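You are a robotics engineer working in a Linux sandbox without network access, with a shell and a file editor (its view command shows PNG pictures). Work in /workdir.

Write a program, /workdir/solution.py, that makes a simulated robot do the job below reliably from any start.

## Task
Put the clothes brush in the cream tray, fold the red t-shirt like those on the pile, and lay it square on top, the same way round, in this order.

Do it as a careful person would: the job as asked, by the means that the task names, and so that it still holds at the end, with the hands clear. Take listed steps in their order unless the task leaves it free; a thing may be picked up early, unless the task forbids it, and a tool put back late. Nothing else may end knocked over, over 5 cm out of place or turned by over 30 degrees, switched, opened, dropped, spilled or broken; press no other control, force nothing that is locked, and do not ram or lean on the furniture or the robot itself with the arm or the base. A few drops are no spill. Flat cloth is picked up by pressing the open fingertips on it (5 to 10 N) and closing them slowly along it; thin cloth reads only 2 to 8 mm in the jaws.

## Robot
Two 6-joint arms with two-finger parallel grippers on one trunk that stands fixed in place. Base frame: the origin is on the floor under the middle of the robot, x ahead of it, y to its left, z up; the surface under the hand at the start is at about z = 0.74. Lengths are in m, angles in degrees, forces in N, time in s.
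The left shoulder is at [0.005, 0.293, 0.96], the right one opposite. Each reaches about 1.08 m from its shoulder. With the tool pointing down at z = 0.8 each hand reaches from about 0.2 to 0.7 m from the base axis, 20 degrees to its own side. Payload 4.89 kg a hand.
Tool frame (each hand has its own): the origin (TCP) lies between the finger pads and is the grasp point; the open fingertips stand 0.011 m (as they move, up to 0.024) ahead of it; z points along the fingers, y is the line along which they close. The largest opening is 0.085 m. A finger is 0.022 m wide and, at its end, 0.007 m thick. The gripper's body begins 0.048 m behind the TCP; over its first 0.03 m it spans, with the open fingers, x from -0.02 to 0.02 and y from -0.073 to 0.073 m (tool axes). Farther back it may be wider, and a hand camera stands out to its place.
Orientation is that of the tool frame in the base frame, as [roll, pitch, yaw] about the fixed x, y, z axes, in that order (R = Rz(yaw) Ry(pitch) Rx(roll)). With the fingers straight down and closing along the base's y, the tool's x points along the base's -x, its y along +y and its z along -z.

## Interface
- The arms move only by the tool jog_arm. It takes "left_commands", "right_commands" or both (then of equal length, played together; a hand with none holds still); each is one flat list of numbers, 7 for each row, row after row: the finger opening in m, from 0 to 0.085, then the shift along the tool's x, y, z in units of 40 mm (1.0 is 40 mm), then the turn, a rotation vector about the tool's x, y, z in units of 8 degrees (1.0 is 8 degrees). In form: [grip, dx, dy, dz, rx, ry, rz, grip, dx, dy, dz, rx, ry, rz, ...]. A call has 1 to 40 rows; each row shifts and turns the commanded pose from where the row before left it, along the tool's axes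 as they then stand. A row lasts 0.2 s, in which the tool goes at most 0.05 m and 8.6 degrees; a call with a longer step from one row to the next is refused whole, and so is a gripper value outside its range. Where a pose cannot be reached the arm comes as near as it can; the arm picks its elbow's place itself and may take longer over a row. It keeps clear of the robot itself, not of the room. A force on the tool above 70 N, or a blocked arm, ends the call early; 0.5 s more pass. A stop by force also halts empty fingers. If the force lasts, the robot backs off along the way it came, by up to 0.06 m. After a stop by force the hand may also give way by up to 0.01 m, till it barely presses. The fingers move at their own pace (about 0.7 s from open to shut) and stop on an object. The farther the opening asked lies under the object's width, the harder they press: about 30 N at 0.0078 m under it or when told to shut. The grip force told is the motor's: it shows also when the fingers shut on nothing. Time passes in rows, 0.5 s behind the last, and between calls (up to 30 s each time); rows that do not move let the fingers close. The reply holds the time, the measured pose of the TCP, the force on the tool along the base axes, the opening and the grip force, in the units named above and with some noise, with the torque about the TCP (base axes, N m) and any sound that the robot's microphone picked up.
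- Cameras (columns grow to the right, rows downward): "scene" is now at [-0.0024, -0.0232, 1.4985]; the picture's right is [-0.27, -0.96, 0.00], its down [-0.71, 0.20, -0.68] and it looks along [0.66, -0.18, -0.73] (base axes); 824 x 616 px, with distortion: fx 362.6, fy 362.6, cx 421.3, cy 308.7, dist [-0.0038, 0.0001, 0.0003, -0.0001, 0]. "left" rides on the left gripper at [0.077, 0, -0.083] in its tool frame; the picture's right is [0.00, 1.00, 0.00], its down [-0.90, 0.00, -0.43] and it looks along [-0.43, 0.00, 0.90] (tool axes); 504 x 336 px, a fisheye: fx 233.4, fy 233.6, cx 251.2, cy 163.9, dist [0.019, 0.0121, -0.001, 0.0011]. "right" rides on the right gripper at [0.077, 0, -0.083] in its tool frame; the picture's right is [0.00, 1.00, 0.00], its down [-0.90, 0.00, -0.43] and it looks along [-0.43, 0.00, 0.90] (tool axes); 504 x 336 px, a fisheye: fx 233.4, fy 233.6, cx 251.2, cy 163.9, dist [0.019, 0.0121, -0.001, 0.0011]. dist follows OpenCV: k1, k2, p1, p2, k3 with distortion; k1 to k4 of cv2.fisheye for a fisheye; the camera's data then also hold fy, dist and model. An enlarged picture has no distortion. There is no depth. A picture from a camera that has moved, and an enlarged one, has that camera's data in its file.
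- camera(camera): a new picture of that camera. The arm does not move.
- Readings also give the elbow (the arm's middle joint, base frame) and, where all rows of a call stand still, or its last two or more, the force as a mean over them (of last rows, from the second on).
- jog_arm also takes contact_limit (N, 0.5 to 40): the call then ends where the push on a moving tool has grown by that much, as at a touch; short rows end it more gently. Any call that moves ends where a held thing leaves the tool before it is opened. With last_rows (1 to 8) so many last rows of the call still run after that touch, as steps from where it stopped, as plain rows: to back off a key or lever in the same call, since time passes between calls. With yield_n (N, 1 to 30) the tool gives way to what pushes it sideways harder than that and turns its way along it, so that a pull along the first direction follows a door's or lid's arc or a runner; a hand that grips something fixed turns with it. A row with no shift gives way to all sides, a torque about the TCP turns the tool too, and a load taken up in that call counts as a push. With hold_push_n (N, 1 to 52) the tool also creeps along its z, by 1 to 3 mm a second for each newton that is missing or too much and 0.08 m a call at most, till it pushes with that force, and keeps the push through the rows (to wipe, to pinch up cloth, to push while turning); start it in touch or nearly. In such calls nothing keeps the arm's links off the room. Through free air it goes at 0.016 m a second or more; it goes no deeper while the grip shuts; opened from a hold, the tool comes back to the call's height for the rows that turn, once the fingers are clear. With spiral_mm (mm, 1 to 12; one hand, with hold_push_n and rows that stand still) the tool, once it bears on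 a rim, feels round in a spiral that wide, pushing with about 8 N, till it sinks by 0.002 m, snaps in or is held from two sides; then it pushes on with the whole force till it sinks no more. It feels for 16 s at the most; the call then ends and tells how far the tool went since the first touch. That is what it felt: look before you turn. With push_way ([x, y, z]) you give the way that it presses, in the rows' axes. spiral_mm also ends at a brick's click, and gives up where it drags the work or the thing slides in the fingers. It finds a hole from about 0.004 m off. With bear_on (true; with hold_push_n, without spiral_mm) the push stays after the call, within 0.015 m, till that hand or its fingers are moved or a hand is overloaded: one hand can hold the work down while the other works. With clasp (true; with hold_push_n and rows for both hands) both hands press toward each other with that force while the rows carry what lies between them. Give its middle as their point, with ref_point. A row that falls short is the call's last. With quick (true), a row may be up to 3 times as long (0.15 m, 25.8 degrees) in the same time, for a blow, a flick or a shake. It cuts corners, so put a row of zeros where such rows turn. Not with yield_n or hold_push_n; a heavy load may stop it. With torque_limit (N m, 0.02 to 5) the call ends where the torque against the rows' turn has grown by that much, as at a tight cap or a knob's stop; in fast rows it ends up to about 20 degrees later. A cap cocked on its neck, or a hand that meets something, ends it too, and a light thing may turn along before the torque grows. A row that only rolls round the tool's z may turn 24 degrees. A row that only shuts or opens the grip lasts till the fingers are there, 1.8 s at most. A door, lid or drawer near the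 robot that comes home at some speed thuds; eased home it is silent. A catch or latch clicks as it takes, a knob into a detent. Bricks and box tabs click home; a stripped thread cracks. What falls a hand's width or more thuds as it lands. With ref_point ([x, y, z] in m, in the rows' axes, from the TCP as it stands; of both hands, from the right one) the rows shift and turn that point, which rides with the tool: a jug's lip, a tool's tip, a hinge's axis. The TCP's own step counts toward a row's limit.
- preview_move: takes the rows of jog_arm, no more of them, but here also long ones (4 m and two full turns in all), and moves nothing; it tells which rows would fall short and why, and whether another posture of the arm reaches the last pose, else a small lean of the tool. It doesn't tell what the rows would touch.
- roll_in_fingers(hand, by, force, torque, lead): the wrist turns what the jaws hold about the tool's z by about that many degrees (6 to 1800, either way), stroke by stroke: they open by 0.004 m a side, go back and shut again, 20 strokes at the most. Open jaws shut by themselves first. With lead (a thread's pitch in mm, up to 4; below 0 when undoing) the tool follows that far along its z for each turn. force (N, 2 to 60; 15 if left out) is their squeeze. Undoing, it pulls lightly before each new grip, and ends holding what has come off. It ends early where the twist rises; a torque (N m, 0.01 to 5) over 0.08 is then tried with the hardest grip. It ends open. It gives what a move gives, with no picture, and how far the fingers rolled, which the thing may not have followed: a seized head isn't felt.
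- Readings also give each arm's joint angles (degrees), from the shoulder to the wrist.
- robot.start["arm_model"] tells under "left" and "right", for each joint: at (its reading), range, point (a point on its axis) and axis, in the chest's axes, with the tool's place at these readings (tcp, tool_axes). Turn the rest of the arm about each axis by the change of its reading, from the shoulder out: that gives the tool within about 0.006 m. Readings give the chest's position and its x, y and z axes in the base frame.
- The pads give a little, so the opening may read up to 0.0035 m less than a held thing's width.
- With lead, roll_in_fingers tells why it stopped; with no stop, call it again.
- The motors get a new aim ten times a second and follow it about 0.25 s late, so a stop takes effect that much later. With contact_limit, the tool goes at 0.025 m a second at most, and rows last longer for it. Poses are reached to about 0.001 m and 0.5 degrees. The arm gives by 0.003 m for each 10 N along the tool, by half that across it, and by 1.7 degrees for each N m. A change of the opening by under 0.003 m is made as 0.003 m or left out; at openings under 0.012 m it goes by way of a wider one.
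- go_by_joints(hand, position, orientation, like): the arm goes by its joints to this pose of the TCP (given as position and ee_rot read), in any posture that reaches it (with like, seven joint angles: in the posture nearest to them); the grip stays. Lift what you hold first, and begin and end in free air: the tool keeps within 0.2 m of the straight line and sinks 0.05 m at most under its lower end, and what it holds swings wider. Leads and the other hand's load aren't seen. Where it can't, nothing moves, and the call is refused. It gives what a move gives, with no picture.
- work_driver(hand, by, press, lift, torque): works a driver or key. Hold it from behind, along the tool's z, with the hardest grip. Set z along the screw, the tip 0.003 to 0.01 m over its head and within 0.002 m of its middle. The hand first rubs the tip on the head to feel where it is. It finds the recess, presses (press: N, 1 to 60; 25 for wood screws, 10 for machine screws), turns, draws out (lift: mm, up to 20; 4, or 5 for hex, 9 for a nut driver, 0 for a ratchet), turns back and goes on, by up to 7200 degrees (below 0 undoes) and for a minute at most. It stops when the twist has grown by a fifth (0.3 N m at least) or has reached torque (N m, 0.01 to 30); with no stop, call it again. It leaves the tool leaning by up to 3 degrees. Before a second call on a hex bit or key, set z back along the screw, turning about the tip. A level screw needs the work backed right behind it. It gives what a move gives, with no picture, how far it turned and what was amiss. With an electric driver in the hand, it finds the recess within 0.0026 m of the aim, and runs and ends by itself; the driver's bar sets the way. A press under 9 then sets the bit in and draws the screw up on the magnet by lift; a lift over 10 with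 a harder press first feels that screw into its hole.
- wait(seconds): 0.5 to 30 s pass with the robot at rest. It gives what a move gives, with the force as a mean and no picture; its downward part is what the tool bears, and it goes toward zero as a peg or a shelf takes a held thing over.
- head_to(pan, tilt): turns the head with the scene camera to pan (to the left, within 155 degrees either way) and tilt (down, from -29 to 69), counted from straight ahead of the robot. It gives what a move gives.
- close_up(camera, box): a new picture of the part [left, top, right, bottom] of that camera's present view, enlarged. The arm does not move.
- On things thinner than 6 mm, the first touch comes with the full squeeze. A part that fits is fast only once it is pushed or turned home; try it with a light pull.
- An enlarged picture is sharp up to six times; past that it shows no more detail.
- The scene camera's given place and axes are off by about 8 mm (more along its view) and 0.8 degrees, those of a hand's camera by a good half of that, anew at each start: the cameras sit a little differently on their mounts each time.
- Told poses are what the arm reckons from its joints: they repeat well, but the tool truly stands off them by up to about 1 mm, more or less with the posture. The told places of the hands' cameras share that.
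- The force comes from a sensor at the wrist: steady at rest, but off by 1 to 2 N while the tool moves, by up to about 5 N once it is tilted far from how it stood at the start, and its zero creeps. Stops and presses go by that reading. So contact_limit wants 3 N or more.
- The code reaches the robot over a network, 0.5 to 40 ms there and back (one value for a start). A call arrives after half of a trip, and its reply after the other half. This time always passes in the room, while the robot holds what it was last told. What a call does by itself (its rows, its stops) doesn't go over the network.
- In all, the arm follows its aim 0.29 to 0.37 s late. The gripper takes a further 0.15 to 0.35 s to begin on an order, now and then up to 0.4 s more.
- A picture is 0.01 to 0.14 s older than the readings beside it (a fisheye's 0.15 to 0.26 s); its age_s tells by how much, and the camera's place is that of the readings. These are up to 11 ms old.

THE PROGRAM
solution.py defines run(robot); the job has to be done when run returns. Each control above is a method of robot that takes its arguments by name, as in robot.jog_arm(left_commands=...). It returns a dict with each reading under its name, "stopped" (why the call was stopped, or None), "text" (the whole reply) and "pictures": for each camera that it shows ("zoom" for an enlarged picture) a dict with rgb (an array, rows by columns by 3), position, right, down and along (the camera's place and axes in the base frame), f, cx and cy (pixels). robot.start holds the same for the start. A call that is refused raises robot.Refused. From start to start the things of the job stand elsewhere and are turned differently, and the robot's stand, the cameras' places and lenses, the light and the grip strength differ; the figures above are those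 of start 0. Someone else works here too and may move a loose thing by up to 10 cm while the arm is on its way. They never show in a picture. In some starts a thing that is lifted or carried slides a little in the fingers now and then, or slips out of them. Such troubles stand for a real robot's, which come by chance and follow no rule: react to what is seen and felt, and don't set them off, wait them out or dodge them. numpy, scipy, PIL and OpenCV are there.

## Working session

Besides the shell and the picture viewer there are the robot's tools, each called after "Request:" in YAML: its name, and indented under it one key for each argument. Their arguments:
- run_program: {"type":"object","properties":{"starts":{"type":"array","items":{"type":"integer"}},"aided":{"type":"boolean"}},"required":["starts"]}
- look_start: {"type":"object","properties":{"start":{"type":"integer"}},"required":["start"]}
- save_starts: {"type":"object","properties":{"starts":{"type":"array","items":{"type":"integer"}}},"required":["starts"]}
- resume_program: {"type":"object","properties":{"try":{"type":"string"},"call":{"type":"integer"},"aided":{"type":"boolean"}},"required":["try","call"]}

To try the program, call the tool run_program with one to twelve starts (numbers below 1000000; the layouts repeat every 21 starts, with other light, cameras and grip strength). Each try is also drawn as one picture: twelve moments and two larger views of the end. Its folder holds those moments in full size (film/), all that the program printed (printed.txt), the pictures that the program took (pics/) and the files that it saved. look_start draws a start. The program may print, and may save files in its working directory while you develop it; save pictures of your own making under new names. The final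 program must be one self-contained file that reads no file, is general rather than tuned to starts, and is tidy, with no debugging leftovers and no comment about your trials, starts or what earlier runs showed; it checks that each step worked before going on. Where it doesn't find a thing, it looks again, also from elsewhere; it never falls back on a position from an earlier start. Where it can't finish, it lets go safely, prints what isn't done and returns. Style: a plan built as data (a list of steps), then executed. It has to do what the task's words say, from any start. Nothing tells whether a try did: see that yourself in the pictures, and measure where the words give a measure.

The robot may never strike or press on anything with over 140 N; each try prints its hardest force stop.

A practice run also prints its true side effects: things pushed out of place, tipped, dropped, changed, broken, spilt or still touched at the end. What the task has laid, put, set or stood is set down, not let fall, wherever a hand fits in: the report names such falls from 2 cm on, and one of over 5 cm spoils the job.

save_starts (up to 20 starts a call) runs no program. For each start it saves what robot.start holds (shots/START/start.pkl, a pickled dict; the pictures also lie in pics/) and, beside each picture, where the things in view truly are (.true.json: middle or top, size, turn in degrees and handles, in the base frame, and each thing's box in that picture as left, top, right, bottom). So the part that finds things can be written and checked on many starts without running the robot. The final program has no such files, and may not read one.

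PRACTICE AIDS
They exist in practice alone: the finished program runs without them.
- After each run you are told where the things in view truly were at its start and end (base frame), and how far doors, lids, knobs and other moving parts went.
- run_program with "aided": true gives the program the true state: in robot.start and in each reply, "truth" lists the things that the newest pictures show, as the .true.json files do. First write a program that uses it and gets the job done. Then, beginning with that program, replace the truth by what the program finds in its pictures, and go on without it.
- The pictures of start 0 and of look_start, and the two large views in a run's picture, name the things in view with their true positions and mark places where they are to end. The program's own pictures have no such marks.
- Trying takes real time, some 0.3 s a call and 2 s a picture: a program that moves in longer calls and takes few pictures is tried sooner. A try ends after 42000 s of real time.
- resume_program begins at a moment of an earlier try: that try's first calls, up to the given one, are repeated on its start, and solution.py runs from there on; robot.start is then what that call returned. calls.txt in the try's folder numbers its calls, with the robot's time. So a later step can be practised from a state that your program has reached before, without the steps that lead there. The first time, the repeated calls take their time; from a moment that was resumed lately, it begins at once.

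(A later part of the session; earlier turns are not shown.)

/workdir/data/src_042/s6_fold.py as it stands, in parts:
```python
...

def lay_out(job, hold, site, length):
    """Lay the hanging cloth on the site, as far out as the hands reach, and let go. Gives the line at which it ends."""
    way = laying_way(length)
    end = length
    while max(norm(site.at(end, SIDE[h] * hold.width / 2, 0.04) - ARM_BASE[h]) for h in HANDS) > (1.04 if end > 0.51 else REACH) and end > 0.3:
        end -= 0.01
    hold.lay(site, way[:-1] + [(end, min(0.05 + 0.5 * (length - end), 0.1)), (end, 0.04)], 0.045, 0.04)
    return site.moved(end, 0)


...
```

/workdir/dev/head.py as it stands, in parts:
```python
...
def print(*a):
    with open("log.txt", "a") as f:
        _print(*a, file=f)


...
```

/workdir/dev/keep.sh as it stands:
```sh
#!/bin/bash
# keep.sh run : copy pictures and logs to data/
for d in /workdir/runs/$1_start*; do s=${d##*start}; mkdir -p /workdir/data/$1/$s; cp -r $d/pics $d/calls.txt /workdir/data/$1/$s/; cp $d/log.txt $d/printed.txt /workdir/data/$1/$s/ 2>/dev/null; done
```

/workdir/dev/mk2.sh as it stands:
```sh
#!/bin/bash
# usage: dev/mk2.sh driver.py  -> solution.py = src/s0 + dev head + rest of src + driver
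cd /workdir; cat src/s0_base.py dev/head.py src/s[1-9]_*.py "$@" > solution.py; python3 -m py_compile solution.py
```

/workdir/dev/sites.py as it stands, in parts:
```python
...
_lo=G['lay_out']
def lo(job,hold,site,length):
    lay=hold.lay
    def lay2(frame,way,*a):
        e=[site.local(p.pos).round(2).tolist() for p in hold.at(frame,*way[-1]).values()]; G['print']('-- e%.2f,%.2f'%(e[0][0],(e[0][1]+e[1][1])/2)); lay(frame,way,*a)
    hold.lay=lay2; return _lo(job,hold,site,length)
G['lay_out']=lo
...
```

```bash
cd /workdir && sh dev/final.sh && grep -c DEV solution.py; sed -n 1,400p solution.py
```

```text
unused {'_', '__init__', 'run'}
undefined set()
unused attrs set()
lay_out {'job'}
finder {'near'}
1695 lines, longest 167 triple blanks 0 prints 3
0
"""Put the clothes brush in the tray, fold the red t-shirt and lay it square on the pile.

Lengths are in metres and angles in degrees; places are in the robot's base frame.
"""
from collections import Counter
from contextlib import suppress
from functools import cached_property
from itertools import chain, cycle
from typing import Callable, NamedTuple

import cv2
import numpy as np
from scipy import ndimage
from scipy.optimize import least_squares
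from scipy.spatial.transform import Rotation
from scipy.stats import siegelslopes

HANDS = ("left", "right")
OTHER = {"left": "right", "right": "left"}
SIDE = {"left": 1.0, "right": -1.0}
ARM_BASE = {h: np.array([0.06, 0.42 * SIDE[h], 0.96]) for h in HANDS}
REACH = 1.065
MAST, MAST_RADIUS = np.array([-0.12, 0.0]), 0.09
TABLE_Z = 0.74
UP = np.array([0.0, 0.0, 1.0])

# Sizes: length, width, height.
TABLE = (0.8, 1.5)
TRAY = (0.19, 0.10, 0.022)
BRUSH = (0.13, 0.042, 0.03)
PILE = (0.372, 0.286, 0.039)

# The flat t-shirt as (from the hem, to the side): hem corner, armpit, cuff ends, shoulder, collar tip, back of the neck.
HALF_SHIRT = np.array([(0, 0.243), (0.43, 0.243), (0.415, 0.285), (0.543, 0.366), (0.648, 0.205), (0.693, 0.075), (0.675, 0)])
SHIRT = np.vstack([HALF_SHIRT, HALF_SHIRT[-2::-1] * [1, -1]])
SLEEVE_SPOTS = np.array([(0.595, 0.25), (0.595, -0.25)])

# The angle of the main axis of the lettering on the chest.
PRINT_SLANT = 2.7


class Setback(Exception):
    """A step did not work out; the message says what was seen or felt."""


# ---------------------------------------------------------------- plane geometry

def unit(angle):
    a = np.radians(angle)
    return np.stack([np.cos(a), np.sin(a)], -1)


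def angle_of(v):
    v = np.asarray(v)
    return np.degrees(np.arctan2(v[..., 1], v[..., 0]))


def wrap(angle, period=360.0):
    return (angle + period / 2) % period - period / 2


def norm(v):
    return np.linalg.norm(v, axis=-1)


def above(xy, height):
    """The points at this height over the table."""
    xy = np.asarray(xy, float)[..., :2]
    return np.concatenate([xy, (TABLE_Z + height + 0 * xy[..., 0])[..., None]], -1)


def subdivided(corners, step):
    """Points along the sides of a polygon."""
    sides = zip(corners, np.roll(corners, -1, 0))
    return np.vstack([np.linspace(a, b, 1 + int(norm(b - a) / step), endpoint=False) for a, b in sides])


class Frame(NamedTuple):
    """A place and a heading on the table; its own coordinates are (ahead, left)."""
    origin: np.ndarray
    yaw: float

    @property
    def ahead(self):
        return unit(self.yaw)

    @property
    def left(self):
        return unit(self.yaw + 90)

    def world(self, local):
        return self.origin + np.asarray(local, float) @ np.stack([self.ahead, self.left])

    def local(self, points):
        return (np.asarray(points, float)[..., :2] - self.origin) @ np.stack([self.ahead, self.left], 1)

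    def at(self, ahead, left, height=0.0):
        return above(self.world([ahead, left]), height)

    def moved(self, ahead, left, turn=0.0):
        return Frame(self.world([ahead, left]), self.yaw + turn)

    def box(self, size, margin=0.0):
        return self.world((np.asarray(size[:2]) / 2 + margin) * [[1, 1], [1, -1], [-1, -1], [-1, 1]])

    def nearest(self, point, size):
        """The place in a box of this size that lies nearest to the point."""
        half = np.asarray(size[:2]) / 2
        return self.world(np.clip(self.local(point), -half, half))

    def beyond(self, points, size):
        """How far the points lie outside a box of this size; below zero inside it."""
        excess = abs(self.local(points)) - np.asarray(size[:2]) / 2
        return norm(np.maximum(excess, 0)) + np.minimum(excess.max(-1), 0)


# ---------------------------------------------------------------- the arms

class Pose(NamedTuple):
    """A hand's aim. What is None stays as it is.

    yaw is the heading of the slit between the fingers, tilt the level vector
    (in degrees) by which the fingertips lean out of the vertical.
    """
    pos: np.ndarray = None
    yaw: float = None
    tilt: np.ndarray = None
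    grip: float = None

    def after(self, before):
        return Pose(*(b if a is None else np.asarray(a, float) for a, b in zip(self, before)))

    def towards(self, goal, share):
        return Pose(*(a + share * (b - a) for a, b in zip(self[:3], goal[:3])), goal.grip)

    def steps_to(self, goal, step, turn):
        angle = (abs(goal.yaw - self.yaw) ** 1.5 + norm(goal.tilt - self.tilt) ** 1.5) ** (2 / 3)
        return int(max(norm(goal.pos - self.pos) / step, angle / turn, 1) + 0.999999)

    def shifted(self, by):
        return self._replace(pos=self.pos + by)

    def raised_to(self, height):
        return self.shifted(max(TABLE_Z + height - self.pos[2], 0.002) * UP)

    @property
    def rotation(self):
        return tool_rotation(self.yaw, self.tilt)

    @property
    def along(self):
        return self.rotation.apply(UP)


UPRIGHT = np.zeros(2)
LINKS = [(0.062, 7), (0.066, 3), (0.048, 9), (0.048, 4), (0.048, 3), (0.045, 5), (0.027, 4), (0.018, 3), (0.022, 2)]
BALL_RADII = np.concatenate([np.full(count, radius) for radius, count in LINKS])
# The other arm has to give the upper arm a wider berth than its size.
BERTHS = BALL_RADII + 0.025 * (np.arange(len(BALL_RADII)) < 8)
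FINGER_BALLS = slice(-9, -2)
TILTS = np.array([(a, b) for a in range(-80, 81, 8) for b in range(-80, 81, 8) if np.hypot(a, b) <= 80], float)


def tool_rotation(yaw, tilt):
    tilt = np.radians(tilt)
    lean = np.stack([tilt[..., 1], -tilt[..., 0], 0 * tilt[..., 0]], -1)
    turn = np.radians(yaw)[..., None] * UP
    return Rotation.from_rotvec(lean) * Rotation.from_rotvec(turn) * Rotation.from_rotvec([0, np.pi, 0])


def finger_reach(opening):
    """How far the fingertips stand ahead of the TCP."""
    return np.interp(opening, [0, 0.015, 0.03, 0.045, 0.06, 0.085], [0.0236, 0.0239, 0.0234, 0.0213, 0.0185, 0.0106])


def bearing(hand, point):
    return angle_of(np.asarray(point)[..., :2] - ARM_BASE[hand][:2])


def shortfall(hand, point):
    """The level step by which a point lies beyond the hand's reach."""
    way = point - ARM_BASE[hand]
    return max(norm(way[:2]) - np.sqrt(REACH ** 2 - way[2] ** 2), 0) * np.append(unit(angle_of(way)), 0)


def intrusion(hand, point):
    """The level step by which a point lies within the sweep of the other arm's elbow."""
    way = ARM_BASE[OTHER[hand]] + 0.425 * UP - point
    return max(np.sqrt(max(0.29 ** 2 - way[2] ** 2, 0)) - norm(way[:2]), 0) * np.append(unit(angle_of(way)), 0)


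def arm_posture(hand, pos, yaw, tilt):
    """For each yaw and tilt: a cost of the strain on the joints, and the middles of balls that cover the arm."""
    x, y, z = np.moveaxis(tool_rotation(yaw, tilt).as_matrix(), 2, 0)
    base = ARM_BASE[hand] + 0 * z
    wrist3 = pos - 0.242 * z
    radius = np.maximum(norm((wrist3 - base)[:, :2]), 0.14)
    heading = bearing(hand, wrist3) + SIDE[hand] * np.degrees(np.arcsin(0.134 / radius))
    out = np.pad(unit(heading), ((0, 0), (0, 1)))
    aside = SIDE[hand] * np.cross(UP, out)
    link = SIDE[hand] * np.cross(z, aside)
    bend = norm(link)
    link /= np.maximum(bend, 1e-6)[:, None]
    wrist2 = wrist3 - 0.1 * link
    wrist1 = wrist2 + 0.134 * aside
    span = norm(wrist1 - base)
    lift = np.arctan2((wrist1 - base)[:, 2], ((wrist1 - base) * out).sum(1))
    lift += np.arccos(np.clip((span ** 2 + 0.425 ** 2 - 0.392 ** 2) / (2 * 0.425 * span), -1, 1))
    elbow = base + 0.425 * (np.cos(lift)[:, None] * out + np.sin(lift)[:, None] * UP)
    roll = np.degrees(np.arccos(np.clip(-(x * link).sum(1), -1, 1)))
    excess = [(span - 0.76, 600), (span - 0.805, 5e4), (0.33 - span, 600), (0.22 - span, 5e4), (0.25 - radius, 5e3),
              (0.5 - bend, 2e3), (roll - 160, 50), (abs(yaw - heading) - 160, 50), (-SIDE[hand] * bearing(hand, wrist3) - 90, 50)]
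    strain = sum(weight * np.maximum(e, 0) for e, weight in excess)
    ends = [(base - 0.138 * aside, elbow - 0.138 * aside), (elbow - 0.15 * aside, elbow + 0.01 * aside), (elbow, wrist1),
            (wrist1 + 0.01 * aside, wrist2), (wrist2 - 0.025 * link, wrist3), (wrist3 - 0.025 * z, pos - 0.09 * z),
            (pos - 0.06 * z - 0.04 * y, pos - 0.06 * z + 0.04 * y), (pos - 0.03 * z, pos + 0.008 * z),
            (pos - 0.095 * z + 0.04 * x, pos - 0.092 * z + 0.082 * x)]
    balls = np.concatenate([np.linspace(a, b, count, axis=1) for (a, b), (_, count) in zip(ends, LINKS)], 1)
    return strain, balls


def balls_at(hand, pose):
    return arm_posture(hand, pose.pos, np.array([pose.yaw]), np.array([pose.tilt]))[1][0]


def arm_gaps(postures, other):
    """The clearance between each of many postures of one arm and one posture of the other."""
    squared = (postures ** 2).sum(2)[..., None] + (other ** 2).sum(1) - 2 * postures @ other.T
    return (np.sqrt(np.maximum(squared, 0)) - BERTHS[:, None] - BERTHS).min((1, 2))


def clearance(poses):
    return arm_gaps(balls_at("left", poses["left"])[None], balls_at("right", poses["right"]))[0]


class Options(NamedTuple):
    """Poses that a hand could take, and what each of them costs."""
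    pos: np.ndarray
    yaw: np.ndarray
    tilt: np.ndarray
    cost: np.ndarray


def options_near(pose):
    """Poses turned and leant about the fingertips."""
    turns = np.repeat([0.0, -15, 15, -35, 35, -60, 60], len(TILTS))
    leans = np.tile(TILTS, (7, 1))
    cost = 1.5 * abs(turns) + 0.5 * norm(leans) + 0.4 * abs(leans @ unit(pose.yaw))
    turned = Pose(None, pose.yaw + turns, pose.tilt + leans)
    return Options(pose.pos + finger_reach(0) * (pose.along - turned.along), turned.yaw, turned.tilt, cost)


def resting_options(hand, now):
    """Upright poses high over the table and beside the robot."""
    turn, radius, height = (a.ravel() for a in np.meshgrid(np.arange(-30.0, 101, 10), np.arange(0.36, 0.85, 0.08), [0.28, 0.4]))
    pos = above(ARM_BASE[hand][:2] + radius[:, None] * unit(SIDE[hand] * turn), height)
    return Options(pos, SIDE[hand] * turn, np.zeros((len(pos), 2)), 20 * norm(pos - now.pos))


class Arms:
    """Moves both hands along straight legs; the tools lean as far as reach and clearance ask."""

    def __init__(self, robot):
        self.robot = robot
        self.reply = robot.start
        self.walls, self.things = [], {}
        self.holding = set()
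        self.aim = {h: self.measured(h, float(np.clip(self.opening(h), 0, 0.085))) for h in HANDS}

    def opening(self, hand):
        return self.reply[hand + "_opening"]

    def squeeze(self, hand):
        return self.reply[hand + "_grasp_force"]

    def force(self, hand):
        return np.array(self.reply[hand + "_wrist_force"], float)

    def measured(self, hand, grip=None):
        pos = np.array(self.reply[hand + "_position"], float)
        rotation = Rotation.from_euler("xyz", self.reply[hand + "_ee_rot"], degrees=True)
        z = rotation.apply(UP)
        tilt = np.degrees(np.arctan2(norm(z[:2]), -z[2])) * unit(angle_of(z))
        twist = (tool_rotation(0.0, tilt).inv() * rotation).as_rotvec(degrees=True)[2]
        return Pose(pos, bearing(hand, pos) + wrap(-twist - bearing(hand, pos)), tilt, grip)

    def over_a_thing(self, point):
        return any(frame.beyond(point, size) < 0.04 for size, frame in self.things.items())

    def room_cost(self, balls):
        """Grows as an arm comes near the table top, a thing on it, a wall or the head's mast."""
        floor = balls[..., 2] - BALL_RADII - TABLE_Z
        for size, frame in self.things.items():
            floor -= max(size[2], 0.035) * (frame.beyond(balls, size) < BALL_RADII + 0.01)
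        floor[:, FINGER_BALLS] = 1.0
        cost = 4e3 * np.maximum(0.012 - floor.min(1), 0)
        for distance in [(balls[..., :2] - point) @ inward for point, inward in self.walls] + [norm(balls[..., :2] - MAST) - MAST_RADIUS]:
            gap = (distance - BALL_RADII).min(1)
            cost += 3e3 * np.maximum(0.03 - gap, 0) + 2e5 * np.maximum(-gap, 0)
        return cost

    def choose(self, options, poses):
        """The cheapest of each hand's options. A hand without options stands at its pose, or gives way if it is empty."""
        balls = {h: balls_at(h, poses[h]) for h in HANDS if h not in options}
        short, best = {}, {}
        for hand, o in options.items():
            strain, postures = arm_posture(hand, o.pos, o.yaw, o.tilt)
            cost = o.cost + strain + self.room_cost(postures)
            order = np.argsort(cost)[:500]
            short[hand] = (order, cost[order], postures[order])
            best[hand], balls[hand] = order[0], postures[order[0]]
        if len(self.holding | set(options)) == 2 and arm_gaps(balls["left"][None], balls["right"])[0] < 0.035:
            for weight in (300, 1000, 5000):
                for hand, (order, cost, postures) in short.items():
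                    k = np.argmin(cost + weight * np.maximum(0.035 - arm_gaps(postures, balls[OTHER[hand]]), 0))
                    best[hand], balls[hand] = order[k], postures[k]
        return {h: Pose(o.pos[best[h]], o.yaw[best[h]], o.tilt[best[h]], poses[h].grip) for h, o in options.items()}

    def effort(self, hand, pose):
        strain, balls = arm_posture(hand, pose.pos, np.array([pose.yaw]), np.array([pose.tilt]))
        return (strain + self.room_cost(balls))[0]

    def eased(self, poses, hands, most):
        """The poses, with these hands leant and turned if they take more than this effort or crowd each other."""
        apart = len(self.holding | set(hands)) < 2 or clearance(poses) > 0.025
        if apart and all(self.effort(h, poses[h]) <= most for h in hands):
            return poses
        return {**poses, **self.choose({h: options_near(poses[h]) for h in hands}, poses)}

    def trace(self, legs, step):
        """The poses of both hands, row by row.

        A leg maps hands to poses. It may also give its own "step" (the way in
        one row), and "exact" if the tools are not to lean otherwise than told.
        """
        now, rows = dict(self.aim), []
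        for leg in legs:
            hands = [h for h in HANDS if h in leg]
            goal = {h: leg.get(h, Pose()).after(now[h]) for h in HANDS}
            stations = [goal]
            if not leg.get("exact"):
                goal = self.eased(goal, hands, 5)
                count = max(now[h].steps_to(goal[h], 0.07, 20) for h in hands)
                between = ({h: now[h].towards(goal[h], k / count) for h in HANDS} for k in range(1, count))
                between = [(poses, self.eased(poses, hands, 60)) for poses in between]
                stations = [eased for poses, eased in between if eased is not poses] + [goal]
            for station in stations:
                count = max(now[h].steps_to(station[h], leg.get("step", step), 8.2) for h in hands)
                rows += [{h: now[h].towards(station[h], k / count) for h in HANDS} for k in range(1, count + 1)]
                now = station
        return rows

    def give_way(self, hand, rows):
        """Take this empty hand aside if the other arm needs its room for these rows."""
        way = np.vstack([balls_at(OTHER[hand], row[OTHER[hand]]) for row in [self.aim] + rows[::-2]])

        def gaps(postures):
            return np.min([arm_gaps(postures, balls) for balls in way.reshape(-1, len(BALL_RADII), 3)], 0)

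        if gaps(balls_at(hand, self.aim[hand])[None])[0] < 0.03:
            rest = resting_options(hand, self.aim[hand])
            crowding = 3e3 * np.maximum(0.12 - gaps(arm_posture(hand, *rest[:3])[1]), 0)
            legs = [{hand: self.aim[hand].raised_to(0.2)}, self.choose({hand: rest._replace(cost=rest.cost + crowding)}, self.aim)]
            self.play([hand], self.trace(legs, 0.049))

    def commands(self, rows):
        """The rows as steps of jog_arm; one that turns a tool too far is halved."""
        now, pending, steps = self.aim, list(rows), []
        while pending:
            row = pending[0]
            turns = {h: (now[h].rotation.inv() * row[h].rotation).as_rotvec(degrees=True) for h in HANDS}
            if max(norm(t) for t in turns.values()) > 8.5:
                pending.insert(0, {h: now[h].towards(row[h], 0.5) for h in HANDS})
                continue
            shifts = {h: now[h].rotation.inv().apply(row[h].pos - now[h].pos) for h in HANDS}
            steps.append((row, {h: [float(v) for v in (row[h].grip, *shifts[h] / 0.04, *turns[h] / 8)] for h in HANDS}))
            now = pending.pop(0)
        return steps

    def move(self, *legs, step=0.049, pressing=False, **limits):
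        """Go along the legs and tell whether the hands got there. A pressing hand is meant to lag behind its aim."""
        hands = [h for h in HANDS if any(h in leg for leg in legs)]
        rows = self.trace(legs, step)
        for idle in set(HANDS) - set(hands) - self.holding:
            self.give_way(idle, rows)
            rows = [{**row, idle: self.aim[idle]} for row in rows]
        return self.play(hands, rows, pressing, **limits)

    def play(self, hands, rows, pressing=False, **limits):
        steps = self.commands(rows)
        for first in range(0, len(steps), 40):
            part = steps[first:first + 40]
            self.reply = self.robot.jog_arm(**{h + "_commands": [v for _, c in part for v in c[h]] for h in hands}, **limits)
            self.aim = dict(part[-1][0])
            reached = {h: self.measured(h, self.aim[h].grip) for h in hands}
            cut_short = bool(self.reply["stopped"]) or "out of reach" in self.reply["text"] or any(
                norm(p.pos - self.aim[h].pos) > 0.02 or (p.rotation.inv() * self.aim[h].rotation).magnitude() > 0.07
                for h, p in reached.items())
            if cut_short or not pressing:
                self.aim.update(reached)
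```

```bash
cd /workdir && sed -i 's/def lay_out(job, hold, site, length)/def lay_out(hold, site, length)/; s/lay_out(job, hold, site/lay_out(hold, site/' src/s6_fold.py && grep -n "lay_out" src/*.py dev/*.py | cut -c1-140; cat dev/ds.sh; (timeout 500 sh dev/ds.sh 9 12 2>&1 | tail -8 | cut -c1-200)
```

```text
src/s6_fold.py:136:def lay_out(hold, site, length):
src/s6_fold.py:172:    line = lay_out(hold, site, 0.46)
src/s6_fold.py:194:    lay_out(hold, site, length)
dev/sites.py:13:_lo=G['lay_out']
dev/sites.py:19:G['lay_out']=lo
#!/bin/bash
cd /workdir; sh dev/mk2.sh dev/e19.py; python3 dev/sites.py "$@" 2>&1 | sed -E 's/\|(hang|diag|sleeve|flat|half|halved|side|turn)//g; s/site /s/g; s/push (.)[a-z]* ([-0-9.]*) [-0-9.]* [-0-9.]* [-0-9.]* cost /\1\2 c/g' | cut -c1-260
9 t 71 s5|s3|s18 {}
Traceback (most recent call last):
  File "/workdir/dev/sites.py", line 55, in <module>
    G[st](job)
    ~~~~~^^^^^
  File "<string>", line 1586, in open_out
TypeError: lo() missing 1 required positional argument: 'length'
```

```bash
cd /workdir && sed -n 12,20p dev/sites.py; sed -i 's/def lo(job,/def lo(/; s/_lo(job,/_lo(/' dev/sites.py; (timeout 500 sh dev/ds.sh 9 10 11 12 13 14 15 16 17 18 19 2>&1 | tail -14 | cut -c1-200)
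```

```text
G['Arms'].play=play
_lo=G['lay_out']
def lo(job,hold,site,length):
    lay=hold.lay
    def lay2(frame,way,*a):
        e=[site.local(p.pos).round(2).tolist() for p in hold.at(frame,*way[-1]).values()]; G['print']('-- e%.2f,%.2f'%(e[0][0],(e[0][1]+e[1][1])/2)); lay(frame,way,*a)
    hold.lay=lay2; return _lo(job,hold,site,length)
G['lay_out']=lo
Ls=json.load(open('/workdir/dev/layouts.json')); ims=[]
9 t 197 s5|s3|s18|e0.46,0.00|s30|e0.57,0.00|s37|r0.130 c33|ov-0.32,-0.20|r-0.130 c4 {}
10 t 205 r-0.096 c8|s7|s7|s22|e0.46,0.00|s42|e0.53,0.00|s53|r0.236 c29|ov-0.17,-0.11|r-0.140 c15 {}
11 t 210 r-0.079 c3|s15|s9|s93|e0.46,0.00|s141|e0.50,0.00|s188|r0.329 c103|ov0.01,-0.11|r-0.250 c4 {}
12 t 202 r-0.209 c4|s6|s0|s48|e0.46,0.00|s22|e0.56,0.00|s90|r0.209 c58|gap22@18/25|gap20@5/11|ov-0.08,-0.22 {}
13 t 206 r-0.124 c4|s2|s6|s18|e0.46,0.00|s32|e0.57,0.00|s42|r0.234 c27|ov-0.24,-0.14|r-0.110 c4 {}
14 t 200 r-0.199 c4|s0|s1|s17|e0.46,0.00|s3|e0.58,0.00|s29|r0.199 c13|ov-0.30,-0.21 {}
15 t 205 r-0.101 c4|s1|s0|s19|e0.46,0.00|s17|e0.58,0.00|s36|r0.201 c24|ov-0.18,-0.20|l-0.100 c3 {}
16 t 209 r-0.140 c4|s4|s7|s23|e0.46,0.00|s34|e0.54,0.00|s56|r0.320 c26|ov-0.07,-0.06|r-0.180 c4 {}
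17 t 202 l-0.130 c4|gap21@1/11|s15|s4|s47|e0.46,0.00|s83|e0.51,0.00|s150|r0.130 c28|ov-0.21,-0.18 {}
18 t 198 s7|s8|s61|e0.46,0.00|s46|e0.52,0.00|s78|r0.170 c34|ov-0.14,-0.22|l-0.170 c3 {}
19 t 208 l-0.064 c4|s0|s0|s17|e0.46,0.00|s4|e0.58,0.00|s27|r0.134 c18|ov-0.25,-0.24|l-0.070 c3 {}
```

```bash
cd /workdir && sh dev/final.sh && grep -c DEV solution.py; grep -n "lay_out" solution.py; cp solution.py data/solution_043.py; rm -rf data/src_043; cp -r src data/src_043; ls -d runs/* | tail -2
```

```text
unused {'__init__', '_', 'run'}
undefined set()
unused attrs set()
finder {'near'}
1695 lines, longest 167 triple blanks 0 prints 3
0
1471:def lay_out(hold, site, length):
1506:    line = lay_out(hold, site, 0.46)
1525:    lay_out(hold, site, length)
runs/042_start49
runs/042_start7
```

Request:
run_program:
  starts: [135,136,137,138,139,140,141,142,143,144,145,146]
  aided: false

```text
start 135: the program ran to its end; ended at 313 s after 157 calls; force stops 0; side effects: none; picture: runs/043_start135/film.png
truly, at the start (base frame, m): clothes brush middle [0.743, -0.421, 0.794], turned -97.0 degrees; staff tray top [0.615, 0.416, 0.744], turned -89.0 degrees; red t-shirt middle [0.665, -0.023, 0.781], its own corners (two of the hem, then the upper outer ends) [[0.524, 0.0, 0.742], [0.663, -0.005, 0.741], [0.591, -0.112, 0.743], [0.585, 0.044, 0.741]], the middle of its top edge [0.805, -0.012, 0.749], 13% lying open; folded red t-shirt middle [0.761, -0.497, 0.769], turned -108.0 degrees; folded red t-shirt middle [0.772, -0.499, 0.749], turned -111.0 degrees; cream tray middle [0.615, 0.416, 0.751], turned -89.0 degrees
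truly, at the end (base frame, m): clothes brush middle [0.623, 0.419, 0.759], turned -89.0 degrees; staff tray top [0.615, 0.416, 0.744], turned -89.0 degrees; red t-shirt middle [0.749, -0.484, 0.79], its own corners (two of the hem, then the upper outer ends) [[0.89, -0.44, 0.79], [0.843, -0.524, 0.785], [0.837, -0.451, 0.78], [0.8, -0.497, 0.785]], the middle of its top edge [0.932, -0.52, 0.781], 30% lying open; cream tray middle [0.615, 0.416, 0.751], turned -89.0 degrees
The brush is in the tray, and the shirt lies folded on the pile.

start 136: the program ran to its end; ended at 308 s after 156 calls; force stops 0; side effects: none; picture: runs/043_start136/film.png
truly, at the start (base frame, m): clothes brush middle [0.804, -0.356, 0.794], turned -88.0 degrees; staff tray top [0.676, 0.414, 0.744], turned -90.0 degrees; red t-shirt middle [0.862, -0.019, 0.781], its own corners (two of the hem, then the upper outer ends) [[0.725, 0.019, 0.742], [0.862, -0.001, 0.741], [0.779, -0.1, 0.743], [0.79, 0.057, 0.741]], the middle of its top edge [1.003, -0.023, 0.749], 13% lying open; cream tray middle [0.676, 0.414, 0.751], turned -90.0 degrees
truly, at the end (base frame, m): clothes brush middle [0.687, 0.417, 0.759], turned -91.0 degrees; staff tray top [0.676, 0.414, 0.744], turned -90.0 degrees; red t-shirt middle [0.801, -0.414, 0.79], its own corners (two of the hem, then the upper outer ends) [[0.946, -0.364, 0.784], [0.898, -0.461, 0.787], [0.859, -0.377, 0.78], [0.865, -0.42, 0.785]], the middle of its top edge [0.995, -0.447, 0.781], 31% lying open; cream tray middle [0.676, 0.414, 0.751], turned -90.0 degrees
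The brush is in the tray, and the shirt lies folded on the pile.

start 137: the program ran to its end; ended at 378 s after 186 calls; force stops 0; side effects: none; picture: runs/043_start137/film.png
truly, at the start (base frame, m): clothes brush middle [0.849, -0.331, 0.794], turned -56.0 degrees; staff tray top [0.643, 0.474, 0.744], turned -84.0 degrees; red t-shirt middle [0.786, 0.006, 0.781], its own corners (two of the hem, then the upper outer ends) [[0.649, 0.046, 0.742], [0.786, 0.024, 0.741], [0.702, -0.074, 0.743], [0.714, 0.083, 0.741]], the middle of its top edge [0.926, 0.0, 0.749], 13% lying open; cream tray middle [0.643, 0.474, 0.751], turned -84.0 degrees; folded red t-shirt middle [0.912, -0.376, 0.769], turned -67.0 degrees; folded red t-shirt middle [0.928, -0.377, 0.749], turned -69.0 degrees
truly, at the end (base frame, m): clothes brush middle [0.65, 0.48, 0.759], turned -84.0 degrees; staff tray top [0.643, 0.474, 0.744], turned -84.0 degrees; red t-shirt middle [0.895, -0.366, 0.79], its own corners (two of the hem, then the upper outer ends) [[1.002, -0.246, 0.786], [1.022, -0.382, 0.781], [0.93, -0.319, 0.781], [0.954, -0.328, 0.785]], the middle of its top edge [1.081, -0.307, 0.781], 32% lying open; folded red t-shirt middle [0.916, -0.363, 0.769], turned -72.0 degrees; folded red t-shirt middle [0.939, -0.35, 0.749], turned -76.0 degrees; cream tray middle [0.643, 0.474, 0.751], turned -84.0 degrees
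The brush is in the tray, and the shirt lies folded on the pile.

start 138: the program ran to its end; ended at 332 s after 175 calls; force stops 0; side effects: none; picture: runs/043_start138/film.png
truly, at the start (base frame, m): clothes brush middle [0.518, -0.048, 0.794], turned -60.0 degrees; staff tray top [0.47, 0.646, 0.744], turned -87.0 degrees; red t-shirt middle [0.643, 0.243, 0.781], its own corners (two of the hem, then the upper outer ends) [[0.508, 0.288, 0.742], [0.644, 0.261, 0.741], [0.556, 0.167, 0.743], [0.575, 0.323, 0.741]], the middle of its top edge [0.783, 0.232, 0.749], 13% lying open; cream tray middle [0.47, 0.646, 0.751], turned -87.0 degrees; folded red t-shirt middle [0.579, -0.097, 0.769], turned -70.0 degrees; folded red t-shirt middle [0.594, -0.099, 0.749], turned -73.0 degrees
truly, at the end (base frame, m): clothes brush middle [0.468, 0.651, 0.765], turned -87.0 degrees; staff tray top [0.47, 0.646, 0.744], turned -87.0 degrees; red t-shirt middle [0.547, -0.09, 0.791], its own corners (two of the hem, then the upper outer ends) [[0.637, 0.038, 0.781], [0.651, -0.064, 0.784], [0.606, -0.008, 0.781], [0.593, -0.065, 0.785]], the middle of its top edge [0.705, -0.005, 0.781], 29% lying open; folded red t-shirt middle [0.564, -0.094, 0.769], turned -67.0 degrees; folded red t-shirt middle [0.577, -0.096, 0.749], turned -68.0 degrees
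The brush is in the tray, and the shirt lies folded on the pile.

start 139: the program ran to its end; ended at 297 s after 148 calls; force stops 0; side effects: none; picture: runs/043_start139/film.png
truly, at the start (base frame, m): clothes brush middle [0.743, -0.393, 0.794], turned -95.0 degrees; staff tray top [0.651, 0.353, 0.744], turned -91.0 degrees; red t-shirt middle [0.703, -0.018, 0.781], its own corners (two of the hem, then the upper outer ends) [[0.576, 0.047, 0.742], [0.706, 0.001, 0.741], [0.606, -0.08, 0.743], [0.647, 0.071, 0.741]], the middle of its top edge [0.84, -0.049, 0.749], 13% lying open; folded red t-shirt middle [0.764, -0.469, 0.769], turned -106.0 degrees; folded red t-shirt middle [0.776, -0.474, 0.749], turned -108.0 degrees; cream tray middle [0.651, 0.353, 0.751], turned -91.0 degrees
truly, at the end (base frame, m): clothes brush middle [0.656, 0.356, 0.759], turned -90.0 degrees; staff tray top [0.651, 0.353, 0.744], turned -91.0 degrees; red t-shirt middle [0.746, -0.453, 0.791], its own corners (two of the hem, then the upper outer ends) [[0.89, -0.414, 0.784], [0.848, -0.511, 0.782], [0.807, -0.423, 0.78], [0.806, -0.465, 0.784]], the middle of its top edge [0.938, -0.499, 0.781], 31% lying open; cream tray middle [0.651, 0.353, 0.751], turned -91.0 degrees
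The brush is in the tray, and the shirt lies folded on the pile.

start 140: the program ran to its end; ended at 950 s after 452 calls; force stops 0; side effects: none; picture: runs/043_start140/film.png
truly, at the start (base frame, m): clothes brush middle [0.612, -0.324, 0.794], turned -93.0 degrees; staff tray top [0.454, 0.354, 0.744], turned -91.0 degrees; red t-shirt middle [0.578, 0.013, 0.781], its own corners (two of the hem, then the upper outer ends) [[0.444, 0.064, 0.742], [0.579, 0.031, 0.741], [0.488, -0.06, 0.743], [0.513, 0.095, 0.741]], the middle of its top edge [0.717, -0.004, 0.749], 13% lying open; folded red t-shirt middle [0.635, -0.398, 0.769], turned -104.0 degrees; cream tray middle [0.454, 0.354, 0.751], turned -91.0 degrees; folded red t-shirt middle [0.648, -0.406, 0.749], turned -106.0 degrees
truly, at the end (base frame, m): clothes brush middle [0.455, 0.357, 0.759], turned -92.0 degrees; staff tray top [0.454, 0.354, 0.744], turned -91.0 degrees; red t-shirt middle [0.611, -0.39, 0.791], its own corners (two of the hem, then the upper outer ends) [[0.744, -0.315, 0.781], [0.718, -0.429, 0.783], [0.661, -0.34, 0.78], [0.671, -0.373, 0.79]], the middle of its top edge [0.794, -0.435, 0.782], 30% lying open; folded red t-shirt middle [0.624, -0.397, 0.769], turned -99.0 degrees; folded red t-shirt middle [0.641, -0.402, 0.749], turned -101.0 degrees; cream tray middle [0.454, 0.354, 0.751], turned -91.0 degrees
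Could not lay the shirt flat: the shirt's near edge is not straight.
Could not open the shirt out: the shirt does not lie open enough to tell its sleeves.
Could not get the halved shirt straight and face up: the shirt's print is not on top.
The brush is in the tray, and the shirt lies folded on the pile.

start 141: the program ran to its end; ended at 917 s after 420 calls; force stops 0; side effects: none; picture: runs/043_start141/film.png
truly, at the start (base frame, m): clothes brush middle [0.709, -0.317, 0.794], turned -74.0 degrees; staff tray top [0.512, 0.415, 0.744], turned -85.0 degrees; red t-shirt middle [0.605, 0.022, 0.781], its own corners (two of the hem, then the upper outer ends) [[0.462, 0.005, 0.742], [0.597, 0.039, 0.741], [0.558, -0.084, 0.743], [0.509, 0.065, 0.741]], the middle of its top edge [0.736, 0.072, 0.749], 13% lying open; cream tray middle [0.512, 0.415, 0.751], turned -85.0 degrees; folded red t-shirt middle [0.755, -0.38, 0.769], turned -85.0 degrees
truly, at the end (base frame, m): clothes brush middle [0.509, 0.417, 0.759], turned -85.0 degrees; staff tray top [0.512, 0.415, 0.744], turned -85.0 degrees; red t-shirt middle [0.738, -0.369, 0.791], its own corners (two of the hem, then the upper outer ends) [[0.873, -0.277, 0.782], [0.862, -0.391, 0.781], [0.783, -0.32, 0.78], [0.798, -0.351, 0.785]], the middle of its top edge [0.924, -0.343, 0.781], 31% lying open; folded red t-shirt middle [0.758, -0.375, 0.769], turned -81.0 degrees; folded red t-shirt middle [0.773, -0.366, 0.749], turned -83.0 degrees
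Could not lay the shirt flat: the shirt's near edge is not straight.
Could not lay the shirt flat: the shirt's near edge is not straight.
Could not lay the shirt flat: the shirt does not lie flat.
The brush is in the tray, and the shirt lies folded on the pile.

start 142: the program ran to its end; ended at 360 s after 173 calls; force stops 0; side effects: none; picture: runs/043_start142/film.png
truly, at the start (base frame, m): clothes brush middle [0.747, -0.393, 0.794], turned -77.0 degrees; staff tray top [0.592, 0.309, 0.744], turned -84.0 degrees; red t-shirt middle [0.714, -0.145, 0.781], its own corners (two of the hem, then the upper outer ends) [[0.589, -0.075, 0.742], [0.718, -0.127, 0.741], [0.615, -0.204, 0.743], [0.662, -0.054, 0.741]], the middle of its top edge [0.85, -0.182, 0.749], 13% lying open; cream tray middle [0.592, 0.309, 0.751], turned -84.0 degrees
truly, at the end (base frame, m): clothes brush middle [0.591, 0.31, 0.759], turned -85.0 degrees; staff tray top [0.592, 0.309, 0.744], turned -84.0 degrees; red t-shirt middle [0.766, -0.448, 0.79], its own corners (two of the hem, then the upper outer ends) [[0.901, -0.346, 0.783], [0.87, -0.472, 0.79], [0.804, -0.397, 0.78], [0.824, -0.427, 0.787]], the middle of its top edge [0.956, -0.43, 0.781], 31% lying open; cream tray middle [0.592, 0.309, 0.751], turned -84.0 degrees; folded red t-shirt middle [0.786, -0.454, 0.769], turned -83.0 degrees; folded red t-shirt middle [0.805, -0.441, 0.749], turned -85.0 degrees
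The brush is in the tray, and the shirt lies folded on the pile.

start 143: the program ran to its end; ended at 290 s after 142 calls; force stops 0; side effects: none; picture: runs/043_start143/film.png
truly, at the start (base frame, m): clothes brush middle [0.733, -0.137, 0.794], turned -75.0 degrees; staff tray top [0.608, 0.577, 0.744], turned -83.0 degrees; red t-shirt middle [0.825, 0.163, 0.781], its own corners (two of the hem, then the upper outer ends) [[0.682, 0.158, 0.742], [0.819, 0.181, 0.741], [0.77, 0.061, 0.743], [0.733, 0.214, 0.741]], the middle of its top edge [0.96, 0.202, 0.749], 13% lying open; cream tray middle [0.608, 0.577, 0.751], turned -83.0 degrees; folded red t-shirt middle [0.779, -0.2, 0.769], turned -85.0 degrees; folded red t-shirt middle [0.797, -0.209, 0.749], turned -88.0 degrees
truly, at the end (base frame, m): clothes brush middle [0.615, 0.583, 0.759], turned -84.0 degrees; staff tray top [0.608, 0.577, 0.744], turned -83.0 degrees; red t-shirt middle [0.757, -0.184, 0.79], its own corners (two of the hem, then the upper outer ends) [[0.876, -0.103, 0.781], [0.864, -0.206, 0.787], [0.809, -0.132, 0.78], [0.816, -0.17, 0.785]], the middle of its top edge [0.954, -0.17, 0.781], 32% lying open; folded red t-shirt middle [0.774, -0.193, 0.769], turned -85.0 degrees; folded red t-shirt middle [0.793, -0.194, 0.749], turned -87.0 degrees
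The brush is in the tray, and the shirt lies folded on the pile.

start 144: the program ran to its end; ended at 295 s after 152 calls; force stops 0; side effects: none; picture: runs/043_start144/film.png
truly, at the start (base frame, m): clothes brush middle [0.675, -0.393, 0.794], turned -70.0 degrees; staff tray top [0.726, 0.48, 0.744], turned -96.0 degrees; red t-shirt middle [0.8, -0.007, 0.781], its own corners (two of the hem, then the upper outer ends) [[0.682, 0.073, 0.742], [0.806, 0.011, 0.741], [0.696, -0.057, 0.743], [0.756, 0.088, 0.741]], the middle of its top edge [0.933, -0.055, 0.749], 13% lying open; folded red t-shirt middle [0.725, -0.452, 0.769], turned -81.0 degrees; folded red t-shirt middle [0.741, -0.455, 0.749], turned -83.0 degrees; cream tray middle [0.726, 0.48, 0.751], turned -96.0 degrees
truly, at the end (base frame, m): clothes brush middle [0.732, 0.483, 0.765], turned -97.0 degrees; staff tray top [0.726, 0.48, 0.744], turned -96.0 degrees; red t-shirt middle [0.702, -0.445, 0.79], its own corners (two of the hem, then the upper outer ends) [[0.829, -0.336, 0.789], [0.812, -0.457, 0.783], [0.74, -0.392, 0.78], [0.764, -0.423, 0.786]], the middle of its top edge [0.892, -0.407, 0.781], 32% lying open
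The brush is in the tray, and the shirt lies folded on the pile.

start 145: the program ran to its end; ended at 362 s after 189 calls; force stops 0; side effects: none; picture: runs/043_start145/film.png
truly, at the start (base frame, m): clothes brush middle [0.57, -0.381, 0.794], turned -82.0 degrees; staff tray top [0.502, 0.41, 0.744], turned -94.0 degrees; red t-shirt middle [0.559, 0.029, 0.781], its own corners (two of the hem, then the upper outer ends) [[0.417, 0.024, 0.742], [0.553, 0.047, 0.741], [0.505, -0.073, 0.743], [0.467, 0.08, 0.741]], the middle of its top edge [0.694, 0.069, 0.749], 13% lying open; cream tray middle [0.502, 0.41, 0.751], turned -94.0 degrees; folded red t-shirt middle [0.608, -0.449, 0.769], turned -93.0 degrees; folded red t-shirt middle [0.625, -0.458, 0.749], turned -95.0 degrees
truly, at the end (base frame, m): clothes brush middle [0.5, 0.415, 0.759], turned -93.0 degrees; staff tray top [0.502, 0.41, 0.744], turned -94.0 degrees; red t-shirt middle [0.582, -0.442, 0.791], its own corners (two of the hem, then the upper outer ends) [[0.722, -0.38, 0.784], [0.682, -0.489, 0.792], [0.637, -0.382, 0.78], [0.654, -0.422, 0.784]], the middle of its top edge [0.783, -0.442, 0.781], 31% lying open; folded red t-shirt middle [0.603, -0.444, 0.769], turned -90.0 degrees; folded red t-shirt middle [0.62, -0.442, 0.749], turned -92.0 degrees
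The brush is in the tray, and the shirt lies folded on the pile.

start 146: the program ran to its end; ended at 308 s after 149 calls; force stops 0; side effects: none; picture: runs/043_start146/film.png
truly, at the start (base frame, m): clothes brush middle [0.493, -0.348, 0.794], turned -72.0 degrees; staff tray top [0.508, 0.444, 0.744], turned -95.0 degrees; red t-shirt middle [0.604, -0.023, 0.781], its own corners (two of the hem, then the upper outer ends) [[0.465, 0.012, 0.742], [0.603, -0.004, 0.741], [0.523, -0.105, 0.743], [0.529, 0.051, 0.741]], the middle of its top edge [0.745, -0.022, 0.749], 13% lying open; cream tray middle [0.508, 0.444, 0.751], turned -95.0 degrees; folded red t-shirt middle [0.541, -0.409, 0.769], turned -83.0 degrees; folded red t-shirt middle [0.557, -0.409, 0.749], turned -85.0 degrees
truly, at the end (base frame, m): clothes brush middle [0.51, 0.446, 0.759], turned -95.0 degrees; staff tray top [0.508, 0.444, 0.744], turned -95.0 degrees; red t-shirt middle [0.52, -0.393, 0.789], its own corners (two of the hem, then the upper outer ends) [[0.617, -0.296, 0.794], [0.625, -0.427, 0.79], [0.578, -0.341, 0.78], [0.577, -0.371, 0.784]], the middle of its top edge [0.715, -0.369, 0.781], 32% lying open; folded red t-shirt middle [0.535, -0.401, 0.769], turned -81.0 degrees; folded red t-shirt middle [0.55, -0.402, 0.749], turned -84.0 degrees
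The brush is in the tray, and the shirt lies folded on the pile.
```

```bash
cd /workdir && sh dev/keep.sh 043 >/dev/null 2>&1; cat dev/ends.py; ls data/043
```

```text
"""ends.py run start:x,y,yaw ... : rectified last close-ups of unaided tries, aligned by the print"""
import sys; sys.path.insert(0,'/workdir/dev')
from plan import *
ims=[]
for a in sys.argv[2:]:
    s,t=a.split(':'); t=eval(t); F=Frame(np.array(t[:2]),t[2])
    fs=sorted(glob.glob(f'/workdir/data/{sys.argv[1]}/{s}/pics/*zoom.png')); p=Picture(tools.load(fs[-1]))
    L=find_print(p,F.moved(-0.025,0.005),0.061)
    if L: F=Frame(L.origin,F.yaw).moved(0.025,-0.005)
    else: print(s,'no print',fs[-1])
    ims.append(view(p,F,tag=s))
tools.save('/tmp/m.png',ims,6)
135
136
137
138
139
140
141
142
143
144
145
146
```

```bash
cd /workdir && python3 dev/ends.py 043 135:0.765,-0.495,-14 136:0.82,-0.42,-9 137:0.916,-0.363,18 138:0.564,-0.094,23 139:0.764,-0.465,-14 140:0.624,-0.397,-9 141:0.758,-0.375,9 142:0.786,-0.454,7 143:0.774,-0.193,5 144:0.722,-0.45,11 145:0.603,-0.444,0 146:0.535,-0.401,9
python3 - <<'E'
import numpy as np
D={137:((.895,-.366),(1.081,-.307),(.916,-.363),-72,(.912,-.376),(.928,-.377),(.939,-.35)),138:((.547,-.09),(.705,-.005),(.564,-.094),-67,(.579,-.097),(.594,-.099),(.577,-.096)),140:((.611,-.39),(.794,-.435),(.624,-.397),-99,(.635,-.398),(.648,-.406),(.641,-.402)),141:((.738,-.369),(.924,-.343),(.758,-.375),-81,(.755,-.38),None,None),142:((.766,-.448),(.956,-.43),(.786,-.454),-83,None,None,None),143:((.757,-.184),(.954,-.17),(.774,-.193),-85,(.779,-.2),(.797,-.209),(.793,-.194)),145:((.582,-.442),(.783,-.442),(.603,-.444),-90,(.608,-.449),(.625,-.458),(.62,-.442)),146:((.52,-.393),(.715,-.369),(.535,-.401),-81,(.541,-.409),(.557,-.409),(.55,-.402))}
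for s,(m,c,p,y,p0,b0,b1) in D.items():
    a=np.radians(y+90); R=np.array([[np.cos(a),np.sin(a)],[-np.sin(a),np.cos(a)]])
    print(s,'middle',(R@np.subtract(m,p)).round(3),'collar',(R@np.subtract(c,p)).round(3),'pile moved',p0 and round(np.hypot(*np.subtract(p,p0)),3),b0 and round(np.hypot(*np.subtract(b0,b1)),3))
E
```

```text
137 middle [-0.021  0.004] collar [0.174 0.002] pile moved 0.014 0.029
138 middle [-0.014  0.01 ] collar [0.165 0.027] pile moved 0.015 0.017
140 middle [-0.014  0.005] collar [ 0.174 -0.011] pile moved 0.011 0.008
141 middle [-0.019  0.009] collar [0.169 0.006] pile moved 0.006 None
142 middle [-0.019  0.008] collar [0.172 0.003] pile moved None None
143 middle [-0.016  0.01 ] collar [0.181 0.007] pile moved 0.009 0.016
145 middle [-0.021  0.002] collar [0.18  0.002] pile moved 0.007 0.017
146 middle [-0.014  0.01 ] collar [0.183 0.003] pile moved 0.01 0.01
```

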